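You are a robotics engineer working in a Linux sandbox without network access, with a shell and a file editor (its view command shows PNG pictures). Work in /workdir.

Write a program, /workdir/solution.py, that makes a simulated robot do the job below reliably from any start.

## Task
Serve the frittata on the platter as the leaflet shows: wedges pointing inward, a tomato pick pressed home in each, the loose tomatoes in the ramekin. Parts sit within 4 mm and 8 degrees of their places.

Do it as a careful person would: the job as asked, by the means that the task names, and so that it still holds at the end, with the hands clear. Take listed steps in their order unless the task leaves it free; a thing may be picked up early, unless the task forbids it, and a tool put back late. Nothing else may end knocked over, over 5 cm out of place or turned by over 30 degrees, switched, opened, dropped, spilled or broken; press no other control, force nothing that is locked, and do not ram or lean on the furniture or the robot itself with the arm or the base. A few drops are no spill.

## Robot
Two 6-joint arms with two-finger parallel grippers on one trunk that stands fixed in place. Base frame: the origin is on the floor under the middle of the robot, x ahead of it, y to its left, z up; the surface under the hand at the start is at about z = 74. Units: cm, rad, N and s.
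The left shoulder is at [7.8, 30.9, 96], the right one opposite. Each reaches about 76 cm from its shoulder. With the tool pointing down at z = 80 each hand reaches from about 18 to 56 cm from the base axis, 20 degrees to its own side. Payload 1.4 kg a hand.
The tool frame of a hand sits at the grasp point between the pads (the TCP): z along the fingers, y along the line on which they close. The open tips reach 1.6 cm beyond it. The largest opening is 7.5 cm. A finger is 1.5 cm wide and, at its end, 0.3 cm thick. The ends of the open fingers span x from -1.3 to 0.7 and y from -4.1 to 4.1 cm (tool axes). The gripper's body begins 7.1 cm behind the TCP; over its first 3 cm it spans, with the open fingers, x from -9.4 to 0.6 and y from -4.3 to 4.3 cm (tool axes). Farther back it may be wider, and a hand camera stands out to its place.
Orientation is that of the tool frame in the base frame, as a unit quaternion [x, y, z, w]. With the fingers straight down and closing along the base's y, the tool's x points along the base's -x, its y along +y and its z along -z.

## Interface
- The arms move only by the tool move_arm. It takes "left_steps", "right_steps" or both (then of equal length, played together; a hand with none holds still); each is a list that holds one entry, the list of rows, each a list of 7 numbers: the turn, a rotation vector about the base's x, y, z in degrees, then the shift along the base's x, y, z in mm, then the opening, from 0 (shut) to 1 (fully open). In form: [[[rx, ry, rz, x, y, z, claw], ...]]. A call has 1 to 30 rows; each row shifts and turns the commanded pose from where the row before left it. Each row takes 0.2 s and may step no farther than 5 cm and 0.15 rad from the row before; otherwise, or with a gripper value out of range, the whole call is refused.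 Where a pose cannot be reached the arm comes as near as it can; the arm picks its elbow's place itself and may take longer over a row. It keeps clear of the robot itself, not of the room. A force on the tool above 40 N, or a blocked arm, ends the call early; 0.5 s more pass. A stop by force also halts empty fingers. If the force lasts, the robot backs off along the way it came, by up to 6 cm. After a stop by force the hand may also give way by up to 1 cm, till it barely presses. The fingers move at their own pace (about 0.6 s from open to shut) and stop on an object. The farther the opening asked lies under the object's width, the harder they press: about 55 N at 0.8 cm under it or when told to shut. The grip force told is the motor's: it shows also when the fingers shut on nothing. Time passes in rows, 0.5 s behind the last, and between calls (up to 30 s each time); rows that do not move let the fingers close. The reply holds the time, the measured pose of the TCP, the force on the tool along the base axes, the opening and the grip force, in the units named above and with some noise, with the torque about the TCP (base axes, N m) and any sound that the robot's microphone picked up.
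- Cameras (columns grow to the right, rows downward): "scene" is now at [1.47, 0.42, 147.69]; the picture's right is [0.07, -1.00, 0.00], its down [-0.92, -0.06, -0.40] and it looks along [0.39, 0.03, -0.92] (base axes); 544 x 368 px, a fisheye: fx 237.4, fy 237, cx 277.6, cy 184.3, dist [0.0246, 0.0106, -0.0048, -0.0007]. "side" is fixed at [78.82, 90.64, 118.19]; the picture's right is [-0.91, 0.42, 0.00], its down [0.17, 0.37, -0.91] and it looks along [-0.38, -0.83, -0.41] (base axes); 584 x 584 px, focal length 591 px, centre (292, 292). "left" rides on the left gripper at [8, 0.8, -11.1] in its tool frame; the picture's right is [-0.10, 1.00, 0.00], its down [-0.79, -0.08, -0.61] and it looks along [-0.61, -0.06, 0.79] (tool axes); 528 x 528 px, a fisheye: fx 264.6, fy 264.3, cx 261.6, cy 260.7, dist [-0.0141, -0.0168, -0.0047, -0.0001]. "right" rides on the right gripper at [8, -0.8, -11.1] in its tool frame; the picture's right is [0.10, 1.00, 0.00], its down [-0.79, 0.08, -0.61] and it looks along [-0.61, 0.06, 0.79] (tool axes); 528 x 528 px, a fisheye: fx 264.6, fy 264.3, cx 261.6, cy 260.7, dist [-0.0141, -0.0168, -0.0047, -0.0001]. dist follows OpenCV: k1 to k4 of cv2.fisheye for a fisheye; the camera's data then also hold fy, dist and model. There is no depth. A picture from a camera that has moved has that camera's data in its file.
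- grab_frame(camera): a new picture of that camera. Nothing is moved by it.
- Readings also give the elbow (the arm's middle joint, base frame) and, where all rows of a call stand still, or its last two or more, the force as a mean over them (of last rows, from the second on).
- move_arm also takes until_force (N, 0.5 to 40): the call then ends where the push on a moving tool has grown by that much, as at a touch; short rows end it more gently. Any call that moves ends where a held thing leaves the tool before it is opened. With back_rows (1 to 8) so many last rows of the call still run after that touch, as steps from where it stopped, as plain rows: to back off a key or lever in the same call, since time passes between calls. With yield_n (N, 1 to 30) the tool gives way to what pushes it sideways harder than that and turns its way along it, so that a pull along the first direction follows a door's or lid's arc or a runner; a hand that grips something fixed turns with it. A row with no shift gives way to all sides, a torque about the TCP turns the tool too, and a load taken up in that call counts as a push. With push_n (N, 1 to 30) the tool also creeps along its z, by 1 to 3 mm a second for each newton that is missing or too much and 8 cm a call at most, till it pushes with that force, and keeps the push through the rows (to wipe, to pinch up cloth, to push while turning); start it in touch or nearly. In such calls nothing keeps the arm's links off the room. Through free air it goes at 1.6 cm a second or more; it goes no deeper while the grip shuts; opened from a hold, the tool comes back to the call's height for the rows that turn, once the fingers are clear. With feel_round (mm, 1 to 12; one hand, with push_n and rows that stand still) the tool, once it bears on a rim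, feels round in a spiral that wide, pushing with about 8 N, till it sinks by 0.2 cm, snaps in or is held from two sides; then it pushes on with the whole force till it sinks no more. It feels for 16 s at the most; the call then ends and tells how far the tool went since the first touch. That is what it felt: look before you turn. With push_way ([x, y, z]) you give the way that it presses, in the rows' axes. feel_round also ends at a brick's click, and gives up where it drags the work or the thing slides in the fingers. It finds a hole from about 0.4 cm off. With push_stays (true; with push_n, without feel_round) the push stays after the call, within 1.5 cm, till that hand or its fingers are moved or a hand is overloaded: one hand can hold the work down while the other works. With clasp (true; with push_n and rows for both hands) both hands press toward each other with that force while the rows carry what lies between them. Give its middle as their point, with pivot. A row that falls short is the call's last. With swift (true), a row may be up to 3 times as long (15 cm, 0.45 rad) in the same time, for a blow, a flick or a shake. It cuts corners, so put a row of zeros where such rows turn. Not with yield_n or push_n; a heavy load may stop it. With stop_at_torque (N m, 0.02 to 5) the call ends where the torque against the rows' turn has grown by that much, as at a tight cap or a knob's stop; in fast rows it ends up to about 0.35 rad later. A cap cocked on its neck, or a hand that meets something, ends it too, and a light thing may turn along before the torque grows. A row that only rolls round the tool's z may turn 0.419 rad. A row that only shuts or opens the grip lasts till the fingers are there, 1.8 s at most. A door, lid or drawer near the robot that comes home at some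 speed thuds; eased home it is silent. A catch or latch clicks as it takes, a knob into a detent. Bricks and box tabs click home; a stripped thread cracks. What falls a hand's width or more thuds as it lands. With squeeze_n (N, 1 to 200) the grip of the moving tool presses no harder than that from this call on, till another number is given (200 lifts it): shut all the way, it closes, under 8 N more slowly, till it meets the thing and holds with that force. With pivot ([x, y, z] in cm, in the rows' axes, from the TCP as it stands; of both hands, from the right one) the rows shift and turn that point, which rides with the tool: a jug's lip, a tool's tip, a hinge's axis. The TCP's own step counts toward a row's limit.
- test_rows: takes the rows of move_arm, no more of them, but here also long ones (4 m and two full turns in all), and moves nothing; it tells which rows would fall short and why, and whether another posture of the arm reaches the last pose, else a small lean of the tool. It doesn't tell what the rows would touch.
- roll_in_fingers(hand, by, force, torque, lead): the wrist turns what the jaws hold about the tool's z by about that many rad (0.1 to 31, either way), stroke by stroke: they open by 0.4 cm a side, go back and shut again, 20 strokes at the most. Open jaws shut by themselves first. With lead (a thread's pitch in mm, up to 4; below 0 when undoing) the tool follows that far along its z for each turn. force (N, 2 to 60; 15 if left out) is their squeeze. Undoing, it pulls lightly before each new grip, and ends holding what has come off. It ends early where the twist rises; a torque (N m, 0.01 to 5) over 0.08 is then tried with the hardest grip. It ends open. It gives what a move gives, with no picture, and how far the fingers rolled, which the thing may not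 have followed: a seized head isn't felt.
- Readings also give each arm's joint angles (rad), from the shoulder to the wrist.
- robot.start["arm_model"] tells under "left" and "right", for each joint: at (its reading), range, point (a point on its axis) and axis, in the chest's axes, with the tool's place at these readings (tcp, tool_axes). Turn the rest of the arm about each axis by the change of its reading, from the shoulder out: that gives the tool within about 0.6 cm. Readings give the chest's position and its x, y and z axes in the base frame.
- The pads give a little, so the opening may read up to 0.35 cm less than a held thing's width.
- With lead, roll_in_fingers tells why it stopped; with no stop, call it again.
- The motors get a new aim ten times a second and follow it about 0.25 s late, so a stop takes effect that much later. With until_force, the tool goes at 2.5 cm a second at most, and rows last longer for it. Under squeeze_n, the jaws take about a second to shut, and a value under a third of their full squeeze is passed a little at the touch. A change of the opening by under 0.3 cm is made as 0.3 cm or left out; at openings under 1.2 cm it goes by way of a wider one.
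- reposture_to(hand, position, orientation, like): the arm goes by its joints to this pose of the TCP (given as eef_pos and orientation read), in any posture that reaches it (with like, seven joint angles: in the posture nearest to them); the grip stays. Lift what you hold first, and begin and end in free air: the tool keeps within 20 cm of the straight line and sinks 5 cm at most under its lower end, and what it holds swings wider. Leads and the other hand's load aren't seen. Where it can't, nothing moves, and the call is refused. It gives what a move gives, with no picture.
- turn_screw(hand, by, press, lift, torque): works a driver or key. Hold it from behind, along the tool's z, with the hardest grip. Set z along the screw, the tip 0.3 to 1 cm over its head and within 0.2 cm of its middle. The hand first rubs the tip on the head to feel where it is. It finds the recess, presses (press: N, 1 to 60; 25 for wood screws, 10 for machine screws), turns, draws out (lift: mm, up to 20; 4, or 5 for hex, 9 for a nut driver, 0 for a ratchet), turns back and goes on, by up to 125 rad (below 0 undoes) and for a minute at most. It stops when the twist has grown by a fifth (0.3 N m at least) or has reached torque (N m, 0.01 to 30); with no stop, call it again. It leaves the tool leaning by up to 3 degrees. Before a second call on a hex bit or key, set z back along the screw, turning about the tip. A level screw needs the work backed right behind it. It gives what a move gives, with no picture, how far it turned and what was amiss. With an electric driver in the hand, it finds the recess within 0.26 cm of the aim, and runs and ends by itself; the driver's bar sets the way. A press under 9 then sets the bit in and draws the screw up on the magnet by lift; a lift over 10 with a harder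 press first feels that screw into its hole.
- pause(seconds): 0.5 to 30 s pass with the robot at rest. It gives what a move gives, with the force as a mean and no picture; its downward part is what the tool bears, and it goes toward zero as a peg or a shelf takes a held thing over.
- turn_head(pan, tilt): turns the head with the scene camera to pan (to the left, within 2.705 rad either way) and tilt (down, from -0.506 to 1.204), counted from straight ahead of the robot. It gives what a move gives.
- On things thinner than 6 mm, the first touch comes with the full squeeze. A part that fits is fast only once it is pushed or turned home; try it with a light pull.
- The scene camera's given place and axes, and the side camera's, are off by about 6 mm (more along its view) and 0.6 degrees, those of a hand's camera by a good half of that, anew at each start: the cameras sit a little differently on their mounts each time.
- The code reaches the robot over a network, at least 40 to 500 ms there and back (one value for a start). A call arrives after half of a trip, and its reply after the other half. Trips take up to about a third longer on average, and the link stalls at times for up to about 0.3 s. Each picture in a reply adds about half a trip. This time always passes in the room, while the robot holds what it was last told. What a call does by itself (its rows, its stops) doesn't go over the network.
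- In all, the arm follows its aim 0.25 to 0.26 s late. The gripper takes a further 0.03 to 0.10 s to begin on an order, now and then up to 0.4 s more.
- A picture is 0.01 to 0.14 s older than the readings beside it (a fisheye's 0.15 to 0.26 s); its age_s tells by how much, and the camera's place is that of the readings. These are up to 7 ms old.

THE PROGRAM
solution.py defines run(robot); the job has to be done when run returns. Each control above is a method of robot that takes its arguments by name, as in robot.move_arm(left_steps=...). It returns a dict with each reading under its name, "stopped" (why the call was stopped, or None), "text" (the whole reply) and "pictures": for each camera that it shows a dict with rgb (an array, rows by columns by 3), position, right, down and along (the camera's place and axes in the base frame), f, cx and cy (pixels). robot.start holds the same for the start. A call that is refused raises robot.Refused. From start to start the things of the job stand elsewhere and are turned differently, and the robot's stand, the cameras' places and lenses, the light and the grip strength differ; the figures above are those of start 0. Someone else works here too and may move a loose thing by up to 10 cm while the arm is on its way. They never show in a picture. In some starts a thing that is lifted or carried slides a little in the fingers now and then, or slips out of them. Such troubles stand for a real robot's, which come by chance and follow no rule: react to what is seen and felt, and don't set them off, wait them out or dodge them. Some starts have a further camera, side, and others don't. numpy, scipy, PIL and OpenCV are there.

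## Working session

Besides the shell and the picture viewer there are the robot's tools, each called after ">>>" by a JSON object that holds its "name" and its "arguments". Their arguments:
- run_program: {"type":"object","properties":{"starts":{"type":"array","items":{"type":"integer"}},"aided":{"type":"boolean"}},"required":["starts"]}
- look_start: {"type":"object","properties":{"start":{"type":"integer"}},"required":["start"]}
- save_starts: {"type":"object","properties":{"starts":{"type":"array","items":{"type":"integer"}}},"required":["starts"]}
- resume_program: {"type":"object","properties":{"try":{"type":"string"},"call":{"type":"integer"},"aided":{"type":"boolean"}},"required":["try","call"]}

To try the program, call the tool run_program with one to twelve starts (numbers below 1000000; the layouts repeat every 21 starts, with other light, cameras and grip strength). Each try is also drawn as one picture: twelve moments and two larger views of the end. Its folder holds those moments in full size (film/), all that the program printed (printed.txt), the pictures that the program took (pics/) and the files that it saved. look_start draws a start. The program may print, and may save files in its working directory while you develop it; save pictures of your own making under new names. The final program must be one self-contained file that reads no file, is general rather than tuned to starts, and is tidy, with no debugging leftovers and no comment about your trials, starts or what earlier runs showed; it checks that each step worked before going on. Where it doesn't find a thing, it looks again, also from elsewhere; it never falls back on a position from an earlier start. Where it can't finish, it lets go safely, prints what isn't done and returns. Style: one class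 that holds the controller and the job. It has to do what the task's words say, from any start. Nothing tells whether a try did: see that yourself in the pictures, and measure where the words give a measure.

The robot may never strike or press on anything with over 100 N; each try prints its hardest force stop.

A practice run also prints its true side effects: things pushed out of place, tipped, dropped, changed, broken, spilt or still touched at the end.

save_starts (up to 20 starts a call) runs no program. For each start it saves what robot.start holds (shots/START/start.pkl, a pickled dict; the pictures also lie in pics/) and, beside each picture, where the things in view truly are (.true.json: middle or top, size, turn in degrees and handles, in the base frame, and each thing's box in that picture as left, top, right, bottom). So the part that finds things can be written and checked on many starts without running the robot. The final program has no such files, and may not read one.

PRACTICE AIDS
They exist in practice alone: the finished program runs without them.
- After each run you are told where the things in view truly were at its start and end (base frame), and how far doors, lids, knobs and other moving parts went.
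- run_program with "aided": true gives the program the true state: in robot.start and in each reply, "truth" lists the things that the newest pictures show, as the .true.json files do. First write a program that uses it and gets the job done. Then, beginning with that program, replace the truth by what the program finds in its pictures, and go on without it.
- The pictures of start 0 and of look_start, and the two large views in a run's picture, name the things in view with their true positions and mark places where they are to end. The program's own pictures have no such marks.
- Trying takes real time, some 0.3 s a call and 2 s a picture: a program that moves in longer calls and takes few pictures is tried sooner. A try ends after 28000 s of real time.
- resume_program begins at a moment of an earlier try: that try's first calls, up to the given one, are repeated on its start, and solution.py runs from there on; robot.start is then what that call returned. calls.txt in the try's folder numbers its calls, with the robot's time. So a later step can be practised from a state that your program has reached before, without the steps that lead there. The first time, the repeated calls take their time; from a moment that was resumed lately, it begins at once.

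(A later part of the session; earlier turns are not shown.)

```bash
cd /workdir; cat src/b_wfind.py src/c_room.py
```

```text
# ---------------------------------------------------------------- finding things

CELL = 0.4
MAP = np.stack(np.meshgrid(np.arange(20, 90, CELL), np.arange(-64, 74, CELL), [TABLE], indexing="ij"), -1)[:, :, 0]
EVERYWHERE = np.ones(MAP.shape[:2], bool)
COUNTS = {"platter": 1, "board": 1, "holder": 1, "tray": 1, "ramekin": 1, "tomato": 4, "wedge": 6, "pick": 6}
FIXTURES = ("platter", "board", "holder", "tray")
# The heights above the table at which the origin of a thing lies when it rests flat.
RESTS = {"ramekin": (0, FLOOR), "tomato": (1.19, 1.19 + FLOOR, 1.59 + FLOOR), "pick": (1.19,), "wedge": (1.3, 1.3 + FLOOR, 2.5)}
LEAST_MATCH = {"wedge": 0.72, "tomato": 0.7, "ramekin": 0.6}
ON_ITS_SIDE = about(0, np.pi / 2) @ about(2, deg(15.6))
YAWS = about(2, deg(np.arange(0, 360, 10)))
# How a kind is searched for: the levels at which the views are merged, the heights of its origin, its rotations.
SEARCHES = {
    "platter": ((1.0,), (0,), YAWS[:1]), "ramekin": ((1.0, 2.6), (0,), YAWS[:1]), "board": ((1.1,), (0,), YAWS[:18]),
    "holder": ((2.3,), (0,), YAWS[:18]), "tray": ((0.5,), (0,), YAWS[:18]),
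    "tomato": ((1.2, 2.0, 2.8, 3.6), (1.2, 2.0, 2.8), YAWS[:1]),
    "wedge": ((0.7, 1.9, 3.1, 4.3), (1.3, 2.5), np.concatenate([YAWS, YAWS @ ON_ITS_SIDE])),
}


def tie(thing, tilt, yaw, aside, height, anchor=None):
    """Says how well the pose of a thing is known."""
    thing.anchor = thing.pose if anchor is None else anchor
    thing.hold = np.diag(np.array([tilt, tilt, yaw, aside, aside, height]) ** -2.0)
    return thing


def make_thing(kind, frame):
    thing = Record(kind=kind, parts=SHAPES[kind], pose=frame, match=0.0, shown=0, due=0, sides=0, home=False, tries=0, hole_seen=False)
    return tie(thing, *{"wedge": (0.2, 0.3, 2, 0.8), "pick": (0.3, 0.3, 2, 0.8), "tomato": (0.01, 0.01, 2, 0.8),
                        "ramekin": (0.03, 0.01, 2, 0.4)}.get(kind, (0.002, 0.2, 3, 0.02)))


def let_rest(thing, height=0.8):
    """Ties a thing to the surface under it if it seems to lie flat on it, and else loosely to its height."""
    rests = TABLE + np.array(RESTS.get(thing.kind, [0]))
    rest = rests[np.argmin(np.abs(rests - thing.pose[2, 3]))]
    rolls = thing.kind in ("tomato", "pick")
    if thing.kind == "pick":
        # Its knob lies on the table at the lowest.
        axis, slope = thing.pose[:3, 2], -0.26 - 0.3 * max(thing.pose[2, 3] - rests[0], 0)
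        if axis[2] < slope:
            thing.pose = pose(turn_between(axis, polar(heading(axis)) + slope * UP) @ rot(thing.pose), pos(thing.pose))
    tilt, yaw = {"tomato": (0.001, 0.001), "ramekin": (0.05, 0.001), "platter": (0.05, 0.001)}.get(thing.kind, (0.3, 0.3))
    near = abs(rest - max(thing.pose[2, 3], rests[0])) < (0.4 if thing.kind == "ramekin" else 0.22)
    if near and (rolls or thing.pose[2, 2] > np.cos(deg(4))):
        level = rot(thing.pose) if rolls else about(2, heading(thing.pose[:3, 0]))
        return tie(thing, tilt if rolls else 0.003, yaw, 2, 0.03, pose(level, [*thing.pose[:2, 3], rest]))
    return tie(thing, tilt, yaw, 2, height)


def fall(thing):
    """How far a tomato falls when it is let go; all else is set down."""
    rests = TABLE + np.array(RESTS["tomato"])
    return thing.pose[2, 3] - rests[rests < thing.pose[2, 3] + 0.3].max(initial=rests[0]) if thing.kind == "tomato" else 0


def table_colour(views):
    """The colour of the table in one camera; most of the near half of the map is bare."""
    colours = []
    for view in views:
        pixels, seen = in_sight(view, MAP[5:105:3, 50:290:3])
        colours.append(sample(view.colour, pixels[seen]))
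    return np.median(np.concatenate(colours), 0)


def shares(views, points, tint, blockers=()):
    """The share of the views that show a tint at each point; near and steep views count most."""
    total, weights = 0, 1e-4
    for view in views:
        pixels, seen = in_sight(view, points, blockers)
        away, colour = points - pos(view.eye), sample(view.colour, pixels) - view.arm.table
        weight = seen * (np.abs(away[..., 2]) + 2) / norm(away) ** 2
        total, weights = total + weight * np.interp(colour @ TINTS[tint], RAMPS[tint], (0, 1)), weights + weight
    return total / weights


def likely_poses(layers, kind, rotations, heights):
    """Poses at which a shape fills a volume of shares, with little around it: clusters of rivals, best first."""
    part = SHAPES[kind][0]
    steps = CELL * np.arange(-int(part.size / CELL) - 4, int(part.size / CELL) + 5)
    patch = np.stack(np.meshgrid(steps, steps, [0], indexing="ij"), -1)[:, :, 0]
    frames, scores = [], []
    for rotation, height in itertools.product(rotations, heights):
        local = np.array([patch + (level - height) * UP for level in layers]) @ rotation
        depth = (local @ part.planes[:, :3].T + part.planes[:, 3]).max(-1)
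        inside, around = (depth < 0) & (depth > -3), (depth > 0.2) & (depth < 1.3)
        around &= (np.array(list(layers)) > height + (part.points @ rotation[2]).min())[:, None, None]
        if inside.any():
            kernels = inside / inside.sum() - 0.8 * around / around.sum()
            scores.append(sum(cv2.filter2D(share, -1, kernel, borderType=cv2.BORDER_CONSTANT) for share, kernel in zip(layers.values(), kernels)))
            frames.append(pose(rotation, height * UP))
    scores, frames = np.array(scores), np.array(frames)
    best = scores.max(0)
    tops = np.argwhere((best == ndimage.maximum_filter(best, 7)) & (best > 0.1))
    clusters = []
    for i, j in sorted(tops, key=lambda top: -best[tuple(top)]):
        window = np.s_[max(i - 5, 0):i + 6, max(j - 5, 0):j + 6]
        local = scores[:, window[0], window[1]].reshape(len(frames), -1)
        rivals = []
        for k in np.argsort(-local.max(1)):
            frame = shifted(frames[k], MAP[window].reshape(-1, 3)[local[k].argmax()])
            if local[k].max() < 0.75 * best[i, j] or len(rivals) == 4:
                break
            if all(norm(twist_to(frame, rival) * [2, 2, 2, 0.6, 0.6, 1]) > 1 for rival in rivals):
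                rivals.append(frame)
        clusters.append(rivals)
    return clusters


def pick_through(views, centre, blockers=()):
    """The pose of a pick with its tomato here that best explains the green around it, and how green that is."""
    yaw, rise = grid(deg(np.arange(0, 360, 10)), deg([-90, -65, -40, -15, 10, 35, 60, 90]))
    frames = pose(about(2, yaw) @ about(1, np.pi / 2 - rise), centre)
    slices = apply(frames, np.vstack([ring(1.1, -1.55, 12), ring(0.5, -1.8, 4)]))
    green = shares(views, slices, "green", [*blockers, (SHAPES["tomato"][0], frames[0])]).mean(-1)
    return frames[green.argmax()], green.max()


def fitted(views, kind, frames, others):
    """The thing that fits the views best, from these first guesses at its pose."""
    rivals = []
    for frame in frames:
        rivals.append(make_thing(kind, frame))
        if kind in FIXTURES:
            adjust(views, rivals[-1:], (6, 4), others, reach=24)
        adjust(views, rivals[-1:], (4, 2, 1.2), others, reach=6)
        if rivals[-1].match > 0.8:
            break
    return max(rivals, key=lambda thing: thing.match * thing.shown ** 0.25)


def candidates(views, kind, known=(), area=EVERYWHERE):
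    """Clusters of poses in an area of the map at which the views suggest a further thing of this kind."""
    (levels, heights, rotations), tint = SEARCHES[kind], SHAPES[kind][0].tint
    alike = [(part, frame) for part, frame in parts_of(known) if part.tint == tint]
    layers = {level: np.zeros(area.shape, np.float32) for level in levels}
    for level, layer in layers.items():
        layer[area] = shares(views, MAP[area] + level * UP, tint, alike)
    return likely_poses(layers, kind, rotations, heights)


def find_things(views, known, area=EVERYWHERE):
    """The things in the views that are not among the known ones."""
    things = list(known)
    for kinds in (("ramekin",), ("wedge",), ("board",), ("holder",), ("tray",), ("tomato", "pick")):
        clusters = candidates(views, kinds[0], things, area) if any(missing(things, kind) for kind in kinds) else []
        for rivals in clusters[:40]:
            if any(missing(things, kind) for kind in kinds) and not taken(things, kinds[0], rivals[0]):
                thing = fitted(views, kinds[0], rivals, things)
                if "pick" in kinds:
                    frame, green = pick_through(views, pos(thing.pose), parts_of(things))
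                    thing = fitted(views, "pick", [frame], things) if green > 0.35 else thing
                if missing(things, thing.kind) and plausible(views, thing, things):
                    things.append(let_rest(thing))
    return things[len(known):]


def missing(things, kind):
    return COUNTS[kind] - sum(thing.kind == kind or (kind == "pick" and pierced(thing)) for thing in things)


def taken(things, kind, frame):
    """Whether a thing of this kind would lie in one of the things."""
    middle = apply(frame, [SHAPES[kind][0].middle])
    size, round_thing = SHAPES[kind][0].size, kind in ("tomato", "pick")
    return any(distance_to(thing, middle)[0] < (0.9 if round_thing else 0.2)
               or (thing.kind == kind and norm(pos(thing.pose) - pos(frame)) < 0.6 * size)
               for thing in things if round_thing or thing.kind not in ("tomato", "pick"))


def plausible(views, thing, others):
    """Whether a fitted thing lies on the edges, is filled with its tint and has a place of its own."""
    part = thing.parts[0]
    inner = apply(thing.pose, part.middle + 0.75 * (part.points - part.middle))
    filled = shares(views, inner, part.tint, parts_of(others)).mean() if thing.kind in ("wedge", "tomato") else 1
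    return (thing.match > LEAST_MATCH.get(thing.kind, 0.5) and thing.sides > 1 and filled > 0.55
            and -0.5 < apply(thing.pose, part.points)[:, 2].min() - TABLE < 4 and not taken(others, thing.kind, thing.pose))


def align_ribs(views, platter, others):
    """Turns the model of the platter onto its ribs, which show as light strips between dark lines. Faint ones tell only of a large turn."""
    turns = deg(np.arange(-31, 31.1, 0.5))
    rib, radius = grid(np.arange(6) * SECTOR, np.arange(6.0, 13.5))
    tops, aside = radius[:, None] * polar(turns[:, None] + rib) + 1.2 * UP, 0.4 * polar(turns[:, None] + rib + np.pi / 2)
    contrast = 0
    for view in views:
        pixels, seen = in_sight(view, apply(platter.pose, np.array([tops, tops + aside, tops - aside])), parts_of(others))
        middle, left, right = sample(view.colour, pixels)[..., 2]
        contrast += (np.clip(2 * np.minimum(middle - left, middle - right), -0.1, 0.4) * seen.all(0)).sum(1)
    (found,), (strength,) = peaks(contrast[None], turns)
    if strength > 3 or (strength > 1 and abs(found) > deg(4.5)):
        platter.pose = platter.pose @ pose(about(2, found), np.zeros(3))


def hole_depth(views, frame, others):
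    """How much darker than its surroundings the spot of the hole is on a wedge in this pose; 0 if no view shows it."""
    spots = HOLE + np.vstack([[0, 0, 0], ring(0.13, 0, 6)])[:, None] + np.vstack([[0, 0, 0], ring(0.55, 0, 8)])
    total, weights = 0, 0.02
    for view in views:
        pixels, seen = in_sight(view, apply(frame, spots), parts_of(others))
        light, away = sample(view.colour, pixels)[..., 2], pos(view.eye) - apply(frame, HOLE)
        weight = seen.all() * max(unit(away) @ frame[:3, 2] - 0.25, 0) * (20 / norm(away)) ** 2
        total, weights = total + weight * (np.percentile(light[:, 1:], 25, axis=1) - light[:, 0]).max(), weights + weight
    return total / weights


def among(thing, things):
    return any(thing is other for other in things)


def but(things, *left_out):
    return [thing for thing in things if not among(thing, left_out)]


def hold_still(thing, loose, leeway=0.1):
    """Ties a thing to its pose, so that a single view moves it across the line of sight but not along it."""
    if loose:
        return let_rest(thing, min(4 * leeway, 0.8))
    if thing.kind in FIXTURES:
        return tie(thing, 0.001, 0.001, leeway, 0.01, let_rest(thing).anchor)
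    return tie(thing, 0.2 * leeway, 0.2 * leeway, leeway, 0.05)


def pin_depth(thing, view):
    """Ties the distance from a hand's camera to what is between its pads; one picture tells too little of that."""
    pad = apply(view.tool, PAD)
    sight = unit(pad - pos(view.eye))
    lever = np.r_[np.cross(pad - pos(thing.pose), sight), sight]
    thing.hold = thing.hold + np.outer(lever, lever) / 0.03 ** 2
    return thing


def find_platter(views, things, arms):
    """Fits the platter and the arms' flaws to the views, where it was or else where they suggest; tells whether it is there."""
    known = [thing for thing in things if thing.kind == "platter"]
    for platter in known or [make_thing("platter", rivals[0]) for rivals in candidates(views, "platter")[:6]]:
        adjust(views, [platter], (6, 4, 2.5, 1.5), but(things, platter), reach=30, arms=arms)
        if known or (platter.match > 0.45 and platter.sides > 3):
            things[:] = [platter, *but(things, platter)]
            return True
        for arm in arms:
            arm.flaws = arm.flaw_mean
        remount(views)
    return False


def make_out(views, things, arms):
    """Adds what the views show to the things; the better the things are known, the better the arms' flaws are."""
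    for _ in range(4 if find_platter(views, things, arms) else 0):
        new = find_things(views, things)
        things += new
        rough = [thing for thing in things if thing.kind in FIXTURES[1:]]
        for widths in (2, 1.2, 1), (1,):
            adjust(views, [let_rest(thing) for thing in but(things, *rough)], widths, rough, arms=arms)
        adjust(views, rough, (3, 2, 1.2), but(things, *rough), reach=6)
        if not new or not any(missing(things, kind) for kind in COUNTS):
            break


def vanished(thing, things):
    """Whether the last fit of a known thing had it in sight and did not find it, or found one of the others."""
    if thing.kind not in FIXTURES and taken(but(things, thing), thing.kind, thing.pose):
        return True
    return thing.due > 16 and thing.match < 0.6 * LEAST_MATCH.get(thing.kind, 0.6)


def clearly_seen(thing):
    return thing.shown > 14 and thing.match > 0.8 * LEAST_MATCH.get(thing.kind, 0.6)


def still_there(views, things):
    """Those of the things that the views show where they were."""
    for thing in things:
        adjust(views, [hold_still(thing, not thing.home)], (3, 1.5), but(things, thing), reach=6)
    return [thing for thing in things if not vanished(thing, things)]


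# ---------------------------------------------------------------- obstacles

TALL = 30.0
BODY_MIDDLE, BODY_HALF = np.array([0.0, 0.0, 80.0]), np.array([18.0, 46.5, 9.0])


def unknown_heights():
    """What is taken for granted before the survey: the room above the middle of the table is free."""
    return np.where((MAP[..., 0] > 72) | (MAP[..., 1] < -43.5), TALL, 8.0)


def strangeness(view, things):
    """For each pixel, from 0 to 1: how unlike wood its colour is, and the same with dark patches counted in."""
    yellow, red, light = np.moveaxis(view.colour - view.arm.table, -1, 0)
    coloured = np.max([-yellow / 0.14, -red / 0.07, (yellow - np.maximum(red, 0)) / 0.2, red / 0.35], 0)
    dark = cv2.morphologyEx(light, cv2.MORPH_BLACKHAT, np.ones((35, 35))) / 0.4
    known = np.zeros(light.shape, np.uint8)
    for part, frame in parts_of(things):
        cv2.fillPoly(known, [np.int32(project(view, apply(frame, outline(part, apply(inverse(frame), pos(view.eye)))[0])))], 1)
    return np.clip(2 * np.dstack([coloured, np.maximum(coloured, dark)]) - 1.3, 0, 1) * (1 - cv2.dilate(known, np.ones((5, 5))))[..., None]


def map_heights(views, things):
    """The height of whatever else stands on the table: up to where many views see bare wood through it."""
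    heights, left = np.zeros(MAP.shape[:2] + (2,)), np.ones(MAP.shape[:2], bool)
    for part, frame in parts_of(things):
        spots = (apply(frame, part.points) - MAP[0, 0])[:, 1::-1] / CELL
        left &= cv2.fillConvexPoly(np.zeros(left.shape), cv2.convexHull(np.int32(spots.round())), 1) == 0
    left = np.dstack([ndimage.binary_erosion(left, iterations=2, border_value=1)] * 2)
    blockers = parts_of(thing for thing in things if thing.kind in ("ramekin", "wedge"))
    images = [strangeness(view, things) for view in views]
    for level in np.r_[0.8:8:0.8, 9:TALL:2]:
        cells = left[..., 1].copy()
        points, covered, total, weights = MAP[cells] + level * UP, 0, 0, 1e-4
        for view, image in zip(views, images):
            pixels, seen = in_sight(view, points, blockers)
            weight = (seen / norm(points - pos(view.eye)))[:, None]
            total, weights = total + weight * sample(image, pixels), weights + weight
            covered += in_sight(view, points)[1][:, None]
        left[cells] &= np.where(covered > 1, total > 0.6 * weights, unknown_heights()[cells][:, None] > level)
        left = ndimage.binary_opening(left, np.ones((2, 2, 1)))
        heights[left] = level + (0.8 if level < 8 else 2)
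    # The robot's own body shows behind the map's near edge. What is merely dark and flat is a shadow.
    heights[:10] = heights[10]
    return np.where(heights[..., 1] > 3.5, heights[..., 1], heights[..., 0])


def distance_field(heights):
    """The distance to the nearest obstacle, up to 7 cm, in layers above the table."""
    flat = np.array([cv2.distanceTransform((heights <= z).astype(np.uint8), cv2.DIST_L2, 5) for z in np.arange(0, TALL, CELL)])
    flat = np.clip((flat - 1) * CELL, -CELL, 7)
    field = flat.copy()
    for i in range(1, int(7 / CELL)):
        field[i:] = np.minimum(field[i:], np.hypot(flat[:-i], (i - 0.5) * CELL))
    return np.moveaxis(field, 0, -1)


def room_around(scene, points, radii=0.0):
    """The distance from points or spheres to the mapped obstacles, the robot's body, the things and the table.

    The table's top is known best of all, so it counts as a little farther off than it is.
    """
    flat = points.reshape(-1, 3)
    room = ndimage.map_coordinates(scene.field, ((flat - MAP[0, 0]) / CELL).T, order=1, mode="nearest")
    room = np.minimum(room, (np.abs(flat - BODY_MIDDLE) - BODY_HALF).max(1) - 1.5)
    low = np.flatnonzero(flat[:, 2] < TABLE + 13)
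    for thing in scene.things:
        span = max(norm(part.middle) + part.size for part in thing.parts) + 4
        near = low[norm(flat[low] - pos(thing.pose)) < span]
        room[near] = np.minimum(room[near], distance_to(thing, flat[near]))
    return np.minimum(room.reshape(points.shape[:-1]) - radii, np.maximum(2 * (points[..., 2] - radii - TABLE) + 0.1, -1))


def clearance(scene, arm, q, gap, load=None):
    """For each posture, the least room around the hand, the links and the points of a load, given in the tool's frame.

    The other arm counts as parked.
    """
    tools, (links, radii) = tool_pose(arm, q), link_spheres(arm, q)
    points, radii = [hand_points(tools, gap), links], np.r_[HAND[:, 3], radii]
    if load is not None:
        points, radii = points + [apply(tools, load)], np.r_[radii, np.zeros(len(load))]
    return np.minimum(room_around(scene, np.concatenate(points, -2), radii).min(-1), apart(arm_spheres(arm, q), arm.rival) - 6.5)


def apart(spheres, other_spheres):
    (mine, my_radii), (theirs, their_radii) = spheres, other_spheres
    return (norm(mine[..., :, None, :] - theirs[..., None, :, :]) - my_radii[:, None] - their_radii).min((-1, -2))
```

```bash
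cd /workdir; cat src/d_plan.py
```

```text
# ---------------------------------------------------------------- planning

HOVER = 4.5
TILTS = deg(np.r_[-45:30:7.5, 30:48:4, 49:60:2])
FLIPS = np.array([0, np.pi])
RIM_GAP = 2.0
CORNERS = 3.85


def strain(arm, q):
    """What speaks against postures for coming near a joint's stop or the end of the reach; infinite beyond it.

    A plan that is made with an empty hand keeps some room for how the grasp turns out.
    """
    room = joint_room(arm, q) + 0.05 * bool(arm.load)
    return np.where(room < 0, np.inf, 12 * np.maximum(0.25 - room, 0) ** 2 + 5 * np.maximum(0.8 - q[..., 2], 0) ** 2)


def crowding(room):
    return np.where(room < 0.05, np.inf, 6 * np.maximum(0.8 - room, 0) ** 2)


def raised(arm, tool, height):
    """The pose from which the hand comes down to this one. A wedge comes tip first, past the ramekin's flaring rim."""
    if not arm.load:
        return backed(tool, height)
    return shifted(tool, height * (UP + 0.3 * (arm.load.kind == "wedge") * rot(tool) @ arm.held[:3, 0]))


def entry_strain(arm, tools):
    return strain(arm, joint_angles(arm, tools)) + 0.3 * strain(arm, joint_angles(arm, backed(tools, HOVER)))


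def entry_room(scene, arm, tools, gaps):
    """The least room around the hand on its way down to these poses; the fingertips alone rule out most of them."""
    gaps = gaps + np.zeros(len(tools))
    room = room_around(scene, hand_points(tools, gaps, HAND[HAND[:, 2] > 0])).min(-1)
    for height in 0, 1, 2.5:
        k = room > -0.1
        room[k] = np.minimum(room[k], clearance(scene, arm, joint_angles(arm, backed(tools[k], height)), gaps[k]) + 0.15 * height)
    return room


def without(scene, *things):
    return Record(things=but(scene.things, *things), field=scene.field, lane=scene.lane)


def cheapest(costs, surcharge):
    """The index and the total of the best choice, where the surcharge is too slow to be reckoned for all."""
    order = np.argsort(costs)[:np.isfinite(costs).sum()]
    best, least = None, np.inf
    for first in range(0, len(order), 200):
        chunk = order[first:first + 200]
        if costs[chunk[0]] >= least - 0.05:
            break
        totals = costs[chunk] + surcharge(chunk)
        if totals.min() < least:
            best, least = chunk[totals.argmin()], totals.min()
    return best, least


def on_its_side(thing):
    return thing.kind == "wedge" and abs(thing.pose[2, 2]) < 0.6


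def tip_angle(held):
    """How far a held pick's tip points from the fingers' way toward the camera."""
    return np.arctan2(-held[..., 0, 2], -held[..., 2, 2])


def pinches_slice(held):
    """Whether fingers that close on a pick's tomato would meet the slice under it first."""
    x, y, z = np.moveaxis(apply(held, ring(1.33, -1.28, 24)), -1, 0)
    front, back = (np.interp(-z, -FINGER[:, 0], FINGER[:, i]) for i in (1, 2))
    return ((np.abs(y) > 1.1) & (z < 1.7) & (x < front + 0.1) & (x > back - 0.1)).any(-1)


def grasps(thing):
    """Poses of the tool that take hold of a thing, its width there, the openings to come with, and what speaks against each."""
    at, banks, shallow = pos(thing.pose), deg(np.arange(-32, 33, 8)), 0
    if thing.kind == "ramekin":
        around, spare, flip, skew, bank, tilt = grid(deg(np.arange(0, 360, 15)), [2.2], FLIPS, deg([-30, -15, 0, 15, 30]), 2 * banks[2:-2], TILTS)
        seats = pose(about(2, around) @ about(0, deg(-15)), at + 3.8 * polar(around + np.pi / 2) + 2.2 * UP)
        widths, costs = 0.4, (skew / 0.3) ** 2 + (bank / 0.25) ** 2
    elif on_its_side(thing):
        spare, flip, skew, bank, tilt = grid([1.9], FLIPS, deg([-12, 0, 12]), banks[1:-1], TILTS)
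        seats = pose(about(2, heading(thing.pose[:3, 2]) + np.pi / 2), apply(thing.pose, [2.1, 0.7 * np.sign(thing.pose[2, 1]), 0]))
        widths, costs = 2.5, (skew / 0.25) ** 2 + (bank / 0.22) ** 2
    elif thing.kind == "wedge":
        # A wedge is safest between its two corners. Its tapered sides may slide out; there the fingers bear with
        # that edge of theirs which is nearest to the wide end.
        along, rise, spare, flip, skew, bank, tilt = grid([0.6, 1.4, 2.3, CORNERS], [0, 0.4], [1.4, 2.3], FLIPS, deg([-10, 0, 10]), banks[1:-1], TILTS)
        edges = apply(placed(tool_rotation(flip, 0 * bank, tilt), PAD, (rise - 0.1)[:, None] * UP), FINGER_EDGES)
        high, low = (np.where(edges[..., 2] < level, edges[..., 0], -9).max(1) for level in (1.1, 0.1))
        bearing = np.where(along < CORNERS, high, np.mean(edges[..., 0], 1, where=edges[..., 2] < 1.1))
        seats = thing.pose @ pose(np.eye(3), np.c_[along - bearing, 0 * along, rise - 0.1])
        widths = 2.85 + 0.56 * along
        costs = (skew / 0.2) ** 2 + (bank / 0.22) ** 2 + rise + (along < CORNERS) * (2 + (along - 1.4) ** 2 + 2 * (high - low) ** 2)
    elif thing.kind == "tomato":
        rise, shallow, spare, flip, skew, bank, tilt = grid([0, 0.2, 0.35], [0, 1], [0.8, 1.6], FLIPS, deg(np.arange(-90, 90, 10)), banks, TILTS)
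        seats, widths, costs = pose(np.eye(3), at + rise[:, None] * UP), 2.3, (bank / 0.4) ** 2 + (rise / 0.25) ** 2
    else:
        # A pick is taken by its tomato, or else by its stick near the tip or by its knob.
        spot, rise, spare, flip, skew, bank, tilt = grid(range(5), [0, 0.25], [0.9, 1.7, 2.5], FLIPS, deg(np.arange(-40, 41, 10)), banks, TILTS)
        along, shallow, widths, costs = np.array([[0, 0, 2.3, 0], [0.3, 0, 2.3, 0.3], [0.2, 1, 2.3, 0.3], [-2.9, 0, 0.15, 6], [3, 0, 0.45, 7]])[spot].T
        spots = np.maximum(at + np.outer(along, thing.pose[:3, 2]), [0, -99, TABLE + 0.6])
        seats = pose(about(2, heading(thing.pose[:3, 2])), spots + rise[:, None] * UP)
        costs = costs + (bank / 0.4) ** 2 + (rise / 0.25) ** 2 + (spare > 2)
    tools = seats @ placed(tool_rotation(flip + skew, bank, tilt), PAD + np.outer(shallow, FINGERTIP - PAD), np.zeros(3))
    if thing.kind == "pick":
        held, k = inverse(tools) @ thing.pose, widths > 1
        costs += (held[:, 1, 2] / np.where(k, 0.25, 0.4)) ** 2
        costs[k] += 2 * pinches_slice(held[k])
    return Record(tools=tools, widths=widths + 0 * spare, gaps=widths + spare, costs=costs + 3 * shallow + 0.5 * (tilt - 0.25) ** 2)


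def plan_grasp(scene, arm, thing, places=None, limit=np.inf):
    """The best grasp from which the thing can go to one of the places; with none given, a pick is to be pivoted."""
    options = grasps(thing)
    costs = options.costs + entry_strain(arm, options.tools)
    able = costs < limit
    tools, gaps, costs = options.tools[able], options.gaps[able], costs[able]
    holds, ends = inverse(thing.pose) @ tools, tools.copy()
    if places:
        onward = np.full(len(tools), np.inf)
        for frame, cost in zip(places.frames, places.costs):
            totals = cost + strain(arm, joint_angles(arm, frame @ holds))
            ends[totals < onward], onward = frame @ holds[totals < onward], np.minimum(onward, totals)
        costs = costs + onward
    elif thing.kind == "pick":
        held = inverse(holds)
        costs[(tip_angle(held) < deg(40)) | (np.abs(held[:, 1, 2]) > 0.3) | (norm(pos(held) - PAD) > 0.45)] = np.inf

    def surcharge(k):
        extra = crowding(entry_room(scene, arm, tools[k], gaps[k]))
        if places and places.firm:
            free = np.isfinite(extra)
            extra[free] += crowding(entry_room(without(scene, thing), arm, ends[k[free]], gaps[k[free]]) + 0.1)
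        return extra

    best, cost = cheapest(np.where(costs < limit, costs, np.inf), surcharge)
    return None if cost >= limit else Record(arm=arm, thing=thing, tool=tools[best], gap=gaps[best], width=options.widths[able][best], cost=cost)


def choice(frames, costs=0.0, firm=True):
    """Places to which a thing may go; if they are not firm, there are more of their kind."""
    return Record(frames=frames, costs=costs + np.zeros(len(frames)), firm=firm)


def plan_release(scene, arm, places):
    """The best of the places for what the hand holds, and how wide to open there."""
    place, spare = grid(np.arange(len(places.frames)), [1.8, 1.2, 0.7])
    tools = places.frames[place] @ inverse(arm.held)
    costs = places.costs[place] + entry_strain(arm, tools) + 0.5 * (1.8 - spare) ** 2
    costs += 0.7 * np.abs(joint_angles(arm, shifted(tools, HOVER * UP)) - arm.reading).max(1)
    best, cost = cheapest(costs, lambda k: crowding(entry_room(scene, arm, tools[k], arm.gap + spare[k]) + 0.1))
    return None if best is None else Record(frame=places.frames[place[best]], gap=arm.gap + spare[best], cost=cost)


def on_platter(platter, angle, radius, height):
    return platter.pose @ pose(about(2, angle), radius * polar(angle) + height * UP)


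def slots(platter):
    return on_platter(platter, (np.arange(6) + 0.5) * SECTOR, WEDGE_PLACE, FLOOR + 1.3)


def nearest_slot(platter, wedge):
    return min(slots(platter), key=lambda slot: norm(pos(slot) - pos(wedge.pose)))


def ramekin_places(platter):
    return choice(on_platter(platter, deg(np.arange(0.0, 360, 10)), 0, FLOOR))


def tomato_places(arm, platter, ramekin, tomatoes):
    """Places in the ramekin beside the tomatoes there: the leaflet's square, from the far side, and as low as can be."""
    angle, drop = grid(deg(np.arange(0, 360, 15)), [0.1, 0.5, 0.9, 1.3, 1.8])
    spots = pos(ramekin.pose) + 1.75 * polar(angle + heading(platter.pose[:3, 0])) + (1.58 + drop[:, None]) * UP
    costs = 0.6 * drop ** 2 + 2 * np.sin(2 * angle) ** 2 - 0.15 * (norm(spots[:, :2] - arm.base[:2]) - norm(pos(ramekin.pose)[:2] - arm.base[:2]))
    for tomato in tomatoes:
        away = spots - pos(tomato.pose)
        costs += np.where(norm(away) < 2.4, np.inf, 4 * np.maximum(2.5 - norm(away[:, :2]), 0) ** 2)
    spot, yaw, bank, tilt = grid(np.flatnonzero(np.isfinite(costs)), deg(np.arange(-60, 61, 20)), deg([-15, 0, 15]), deg(np.arange(10, 46, 7)))
    rotations = tool_rotation(heading(pos(ramekin.pose) - arm.base) + yaw, bank, tilt)
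    return choice(pose(rotations @ rot(arm.held), spots[spot]), costs[spot] + bank ** 2)


def levelled(thing):
    """The rotation nearest to the thing's in which it lies at rest."""
    axis = thing.pose[:3, 2]
    if thing.kind == "pick":
        return turn_between(axis, polar(heading(axis)) - 0.08 * UP) @ rot(thing.pose)
    if on_its_side(thing):
        faces = SHAPES["wedge"][0].planes[:, :3] @ rot(thing.pose).T
        return turn_between(faces[faces[:, 2].argmin()], -UP) @ rot(thing.pose)
    return turn_between(axis, UP * np.sign(axis[2])) @ rot(thing.pose)


def ways_to_lie(thing):
    """The rotations in which a thing may be laid down, and what speaks against each.

    A wedge on its side is best leant so far that it falls flat, once the face with its hole is known.
    """
    level = levelled(thing)
    if on_its_side(thing) and thing.hole_seen:
        leant = turn(np.outer(deg([62, 54]), np.cross(level[:, 2], UP))) @ level
        return np.array([*leant, level, rot(thing.pose)]), np.array([0, 1, 8, 14])
    return np.array([level, rot(thing.pose)]), np.array([0, 8])


def spare_places(scene, arm, user, thing, count=3):
    """Free places on the table where an arm can lay a thing so that it is handy for the arm that is to use it."""
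    x, y = grid(np.arange(25, 68, 2.0), np.arange(-50, 53, 2.0))
    spots, scene, size = np.c_[x, y, TABLE + 0 * x], without(scene, thing), norm(corners(thing)).max()
    low, high = (room_around(scene, spots[:, None] + np.vstack([ring(0, z, 1), ring(size / 2, z, 8), ring(size, z, 16)])).min(1) for z in (0.6, 2.5))
    costs = np.where(low < 0.9, 400, 0.5 * (5.1 - high) ** 2) + 0.02 * norm(spots - pos(thing.pose)) + 2 * (x < 26)
    for base, weight in (arm.base, 0.3), (user.base, 1.5):
        costs += weight * (np.maximum(np.abs(norm(spots[:, :2] - base[:2]) - 38) - 4, 0) / 4) ** 2
    costs += np.interp(norm(spots[:, None] - scene.lane).min(1) - RIM - size, [1.6, 2, 3.5, 5.5], [200, 4, 1, 0])
    best = np.argsort(costs)[:min(4 * count, max((costs < 400).sum(), 1)):4]
    ways, drawbacks = ways_to_lie(thing)
    spot, yaw, way = grid(best, deg(np.arange(0, 360, 15)), range(len(ways)))
    rotations = about(2, yaw) @ ways[way]
    frames = pose(rotations, spots[spot] + (0.03 - (rotations[:, 2] @ corners(thing).T).min(1))[:, None] * UP)
    # A wedge that lies crosswise can be taken from either end; a pick is best taken from beyond its tip.
    outward = heading(spots[spot] - user.base)
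    off = {"wedge": wrap(heading(rotations[:, :, 0]) + np.pi / 2 - outward, np.pi),
           "pick": wrap(heading(rotations[:, :, 2]) - outward)}.get(thing.kind, 0)
    return choice(frames, costs[spot] - costs[best[0]] + 2 * off ** 2 + drawbacks[way], firm=False)


def plan_shove(scene, arm, wedge):
    """A push with the shut fingertips that swings the tip of a wedge round to where it can be taken."""
    level = placed(about(2, heading(wedge.pose[:3, 0])), [-2.6, 0, 0], apply(wedge.pose, [-2.6, 0, 0]))
    yaw, bank, tilt = grid(heading(pos(wedge.pose) - arm.base) + deg(np.arange(-90, 91, 15)), deg([-30, -15, 0, 15, 30]), TILTS)
    plans = []
    for side, sweep, rise in itertools.product((1, -1), (1.5, 3), (0, 0.6)):
        start, end = apply(level, [[-2.6, 2.6 * side, rise], [-2.6, -sweep * side, rise]])
        after = level @ placed(about(2, side * np.arctan((sweep + 1) / 5.3)), [2.7, 0, 0], [2.7, 0, 0])
        starts, ends = (placed(tool_rotation(yaw, bank, tilt), FINGERTIP, point) for point in (start, end))
        off = wrap(heading(after[:3, 0]) - heading(pos(after) - arm.base), np.pi)
        costs = entry_strain(arm, starts) + entry_strain(arm, ends) + bank ** 2 + 0.5 * tilt ** 2 + 2 * off ** 2
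        costs += 0.3 * (norm(pos(after) - arm.base) - norm(pos(wedge.pose) - arm.base))
        costs += 3 * max(1.5 - room_around(without(scene, wedge), apply(after, corners(wedge)).clip([0, -99, TABLE + 2])).min(), 0)
        best, cost = cheapest(costs, lambda k: crowding(entry_room(scene, arm, starts[k], 0.0))
                              + crowding(entry_room(without(scene, wedge), arm, ends[k], 0.0)))
        if best is not None:
            plans.append(Record(start=starts[best], end=ends[best], after=after, cost=cost))
    return min(plans, key=lambda plan: plan.cost, default=None)


def workplace(scene, arms, platter):
    """A place for the platter at which both arms reach all over it."""
    spots = np.stack(grid(np.arange(41.5, 50, 0.5), platter.pose[1, 3] + np.arange(-3, 3.1, 0.5), [TABLE]), -1)
    fixed = without(scene, platter, *(thing for thing in scene.things if thing.kind not in FIXTURES))
    room = room_around(fixed, spots[:, None] + ring(RIM, 1, 48)).min(1)
    costs = 8 * np.maximum(2 - room, 0) ** 2 + 0.02 * sum(norm(spots - arm.base) ** 2 for arm in arms)
    return spots[costs.argmin()]


def plan_slide(scene, arm, platter, way):
    """The best pinch on the rim with which a hand can draw the platter along a way, or else push it."""
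    behind, off, flip, lean, tilt = grid(FLIPS, deg(np.arange(-12, 13, 3)), FLIPS, deg([0, 10, 20, 30]), deg(np.arange(-40, 41, 10)))
    around = heading(way) + behind + off
    seats = pose(about(2, around - np.pi / 2) @ about(0, -lean), pos(platter.pose) + 14.12 * polar(around) + 1.03 * UP)
    tools = seats @ placed(tool_rotation(flip, 0 * flip, tilt), FINGERTIP, np.zeros(3))
    costs = entry_strain(arm, tools) + entry_strain(arm, shifted(tools, way)) + 3 * (lean - 0.45) ** 2 + tilt ** 2 + 20 * off ** 2 + behind
    around_it = without(scene, platter, *(thing for thing in scene.things if rides(platter, thing)))
    best, cost = cheapest(costs, lambda k: crowding(0.15 + np.minimum(entry_room(scene, arm, tools[k], RIM_GAP),
                                                                      entry_room(around_it, arm, shifted(tools[k], way), RIM_GAP))))
    return None if best is None else Record(arm=arm, tool=tools[best], cost=cost)


PEG = np.array([0.1, 0.0, 0.7])
PEG_RADIUS = 3.1
# A pick is turned in the fingers until its tip leans by this much from their way.
TIP_ANGLE = deg(41)


def peg_poses(tool, held, rotation, angles, backs=0.0):
    """Poses of the helping hand whose shut fingertips lie across the stick of a held pick at these angles, or so far short of it."""
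    angles, backs = np.broadcast_arrays(np.atleast_1d(angles), backs)
    offsets = PEG_RADIUS * np.stack([np.sin(angles), np.full(len(angles), -held[1, 2]), np.cos(angles)], -1)
    return placed(rotation, PEG + np.outer(backs, UP), apply(tool, pos(held) + offsets))


def plan_pivot(scene, arm, helper):
    """Where the two hands meet to turn a pick: the holding hand's pose and the helping hand's rotation."""
    spots = np.stack(grid(np.arange(34, 45, 2), np.arange(-16, 1, 2), TABLE + np.arange(10, 20)), -1)
    yaw = heading(spots - helper.base)
    tools = placed(tool_rotation(yaw + np.pi / 2, 0 * yaw, deg(10) + 0 * yaw), PAD, spots)
    rotations = about(2, yaw) @ about(1, deg(-65)) @ about(2, -np.pi / 2) @ DOWNWARD
    pegs = joint_angles(helper, np.array([peg_poses(tool, arm.held, rotation, deg([150, 90, 30])) for tool, rotation in zip(tools, rotations)]))
    q = joint_angles(arm, tools)
    costs = strain(arm, q) + strain(helper, pegs).max(1) + 0.15 * spots[:, 2] + 0.004 * norm(spots[:, :2] - [41, -6]) ** 2
    swept = PAD + np.vstack([ring(4, 0, 12)[:, [0, 2, 1]]])
    best, _ = cheapest(costs, lambda k: crowding(np.minimum(clearance(scene, arm, q[k], arm.gap, swept),
                                                            clearance(scene, helper, pegs[k], 0.0).min(1)) - 1.5))
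    if best is None:
        raise RuntimeError("no room to turn the pick")
    return tools[best], rotations[best]


def pick_places(wedge, held):
    """Poses of a held pick that stands pressed home in a wedge."""
    upright = turn_between(held[:3, 2], UP) @ rot(held)
    return choice(pose(about(2, deg(np.arange(0, 360, 6))) @ upright, apply(wedge.pose, PICK_SEAT)))


def off_midline(thing, held):
    """How far the middle of a held thing, where the pads touch it, lies to one side of the tool's axis."""
    axis = {"wedge": held[:3, 0], "pick": held[:3, 2]}.get(thing.kind, np.zeros(3))
    return held[1, 3] + axis[1] * (axis @ (PAD - pos(held)))


def centred(arm, thing, held):
    """The pose of a thing in the hand, kept near the middle between the fingers, where good pictures have shown that to be."""
    aside = off_midline(thing, held) - np.median(arm.midlines)
    return held if thing.kind == "ramekin" else shifted(held, [0, np.clip(aside, -0.08, 0.08) - aside, 0])


def load_points(arm):
    """The corners of what the hand holds, in the tool's frame."""
    if arm.load:
        return apply(arm.held, np.vstack([part.points[::1 + len(part.points) // 20] for part in arm.load.parts]))
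    return None


def detours(arm, start, goal):
    """Lists of postures that end at the goal: the direct way first, then higher ones and ones nearer to the robot."""
    def lifted(q, up, back):
        return joint_angles(arm, shifted(tool_pose(arm, q), up * UP - back * polar(q[0])))

    yield [goal]
    for up, back in ((3, 0), (6, 0), (6, 6), (12, 4), (16, 14)):
        yield [lifted((start + goal) / 2, up, back), goal]
        yield [lifted(start, up, back), lifted(goal, up, back), goal]
        yield [lifted(start, up, back), lifted((start + goal) / 2, up + 3, back + 8), lifted(goal, up, back), goal]


def postures(start, stations):
    return np.vstack([np.linspace(a, b, int(3 + np.abs(b - a).max() / 0.03)) for a, b in zip([start, *stations], stations)])


def plan_way(scene, arm, start, goal, gap):
    """Postures that lead to the goal clear of everything: the first of the usual ways that does, or the best one bent at random."""
    load, random = load_points(arm), np.random.default_rng()
    needed = min(1.5, clearance(scene, arm, np.array([start, goal]), gap, load).min() - 0.15)
    room = min(-0.15, joint_room(arm, np.array([start, goal])).min() - 0.02)

    def lack(stations):
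        path = postures(start, stations)
        return np.maximum(needed - clearance(scene, arm, path, gap, load), 0) + 10 * np.maximum(room - joint_room(arm, path), 0)

    ways = []
    for stations in detours(arm, start, goal):
        ways.append((lack(stations).sum(), stations))
        if ways[-1][0] == 0:
            return stations
    least, best = min((way for way in ways if len(way[1]) == 4), key=lambda way: way[0])
    for _ in range(400):
        bend = random.normal(0, random.choice([0.05, 0.15]), (4, 6)) * random.integers(0, 2, (4, 1)) * [[1], [1], [1], [0]]
        least, best = min((least, best), (lack(best + bend).sum(), best + bend), key=lambda way: way[0])
        if least == 0:
            break
    if lack(best).max() > max(needed - 0.7, 0.1):
        raise RuntimeError("no free way for the %s arm" % arm.name)
    return best


def viewpoint(scene, arm, point, earlier=(), wanted=UP, distances=(6, 10)):
    """A posture from which the hand's camera looks at a point, from another side than the earlier views did."""
    yaw, bank, tilt, aside, ahead = grid(heading(point - arm.base) + deg(np.arange(-100, 101, 20)), deg([-30, -15, 0, 15, 30]),
                                         deg(np.arange(-30, 46, 15)), [2.5, 7], distances)
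    tools = placed(tool_rotation(yaw, bank, tilt), np.c_[aside, 0 * aside, ahead], point)
    q, sights = joint_angles(arm, tools), unit(pos(tools @ arm.seat) - point)
    costs = 4 * (1 - sights @ wanted) + 0.3 * np.abs(q - arm.reading).max(1) + 0.05 * ahead + strain(arm, q)
    costs[pos(tools)[:, 2] - point[2] < 0.6 * distances[0]] = np.inf
    for view in earlier:
        costs += 3 * np.exp(-(norm(sights - unit(pos(view.eye) - point)) / 0.45) ** 2)
    best, _ = cheapest(costs, lambda k: crowding(clearance(scene, arm, q[k], FULL_GAP, load_points(arm)) - 1.2))
    if best is None:
        raise RuntimeError("no place to look from")
    return q[best]


def in_place(things, platter, thing, tolerance):
    """Whether a thing is where the leaflet shows it."""
    served = [other for other in things if other.home]
    if thing.kind == "tomato":
        spots = [apply(inverse(other.pose), pos(thing.pose)) for other in served if other.kind == "ramekin"]
        return any(norm(spot[:2]) < 2.8 and spot[2] < 2.6 for spot in spots)
    if thing.kind == "pick":
        return False
    # The ramekin is centred by its ring as soon as it stands on the floor.
    places, tolerance = (slots(platter), tolerance) if thing.kind == "wedge" else (ramekin_places(platter).frames, 0.45)
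    errors = np.array([twist_to(place, thing.pose) for place in places])
    return bool(((norm(errors[:, 3:5]) < tolerance) & (np.abs(errors[:, 5]) < 0.4) & (norm(errors[:, :3]) < deg(6))).any())


def rides(platter, thing):
    return thing is not platter and norm(apply(inverse(platter.pose) @ thing.pose, corners(thing))[:, :2]).max() < RIM


def rim_gap(thing, places):
    """How near the platter's rim comes to a thing if the platter is at these places."""
    return norm((apply(thing.pose, corners(thing))[:, None] - places)[..., :2]).min() - RIM


def in_the_way(thing, lane):
    return rim_gap(thing, lane[-1]) < 1.2 or rim_gap(thing, lane) < min(rim_gap(thing, lane[0]) - 1, 0.5)
```

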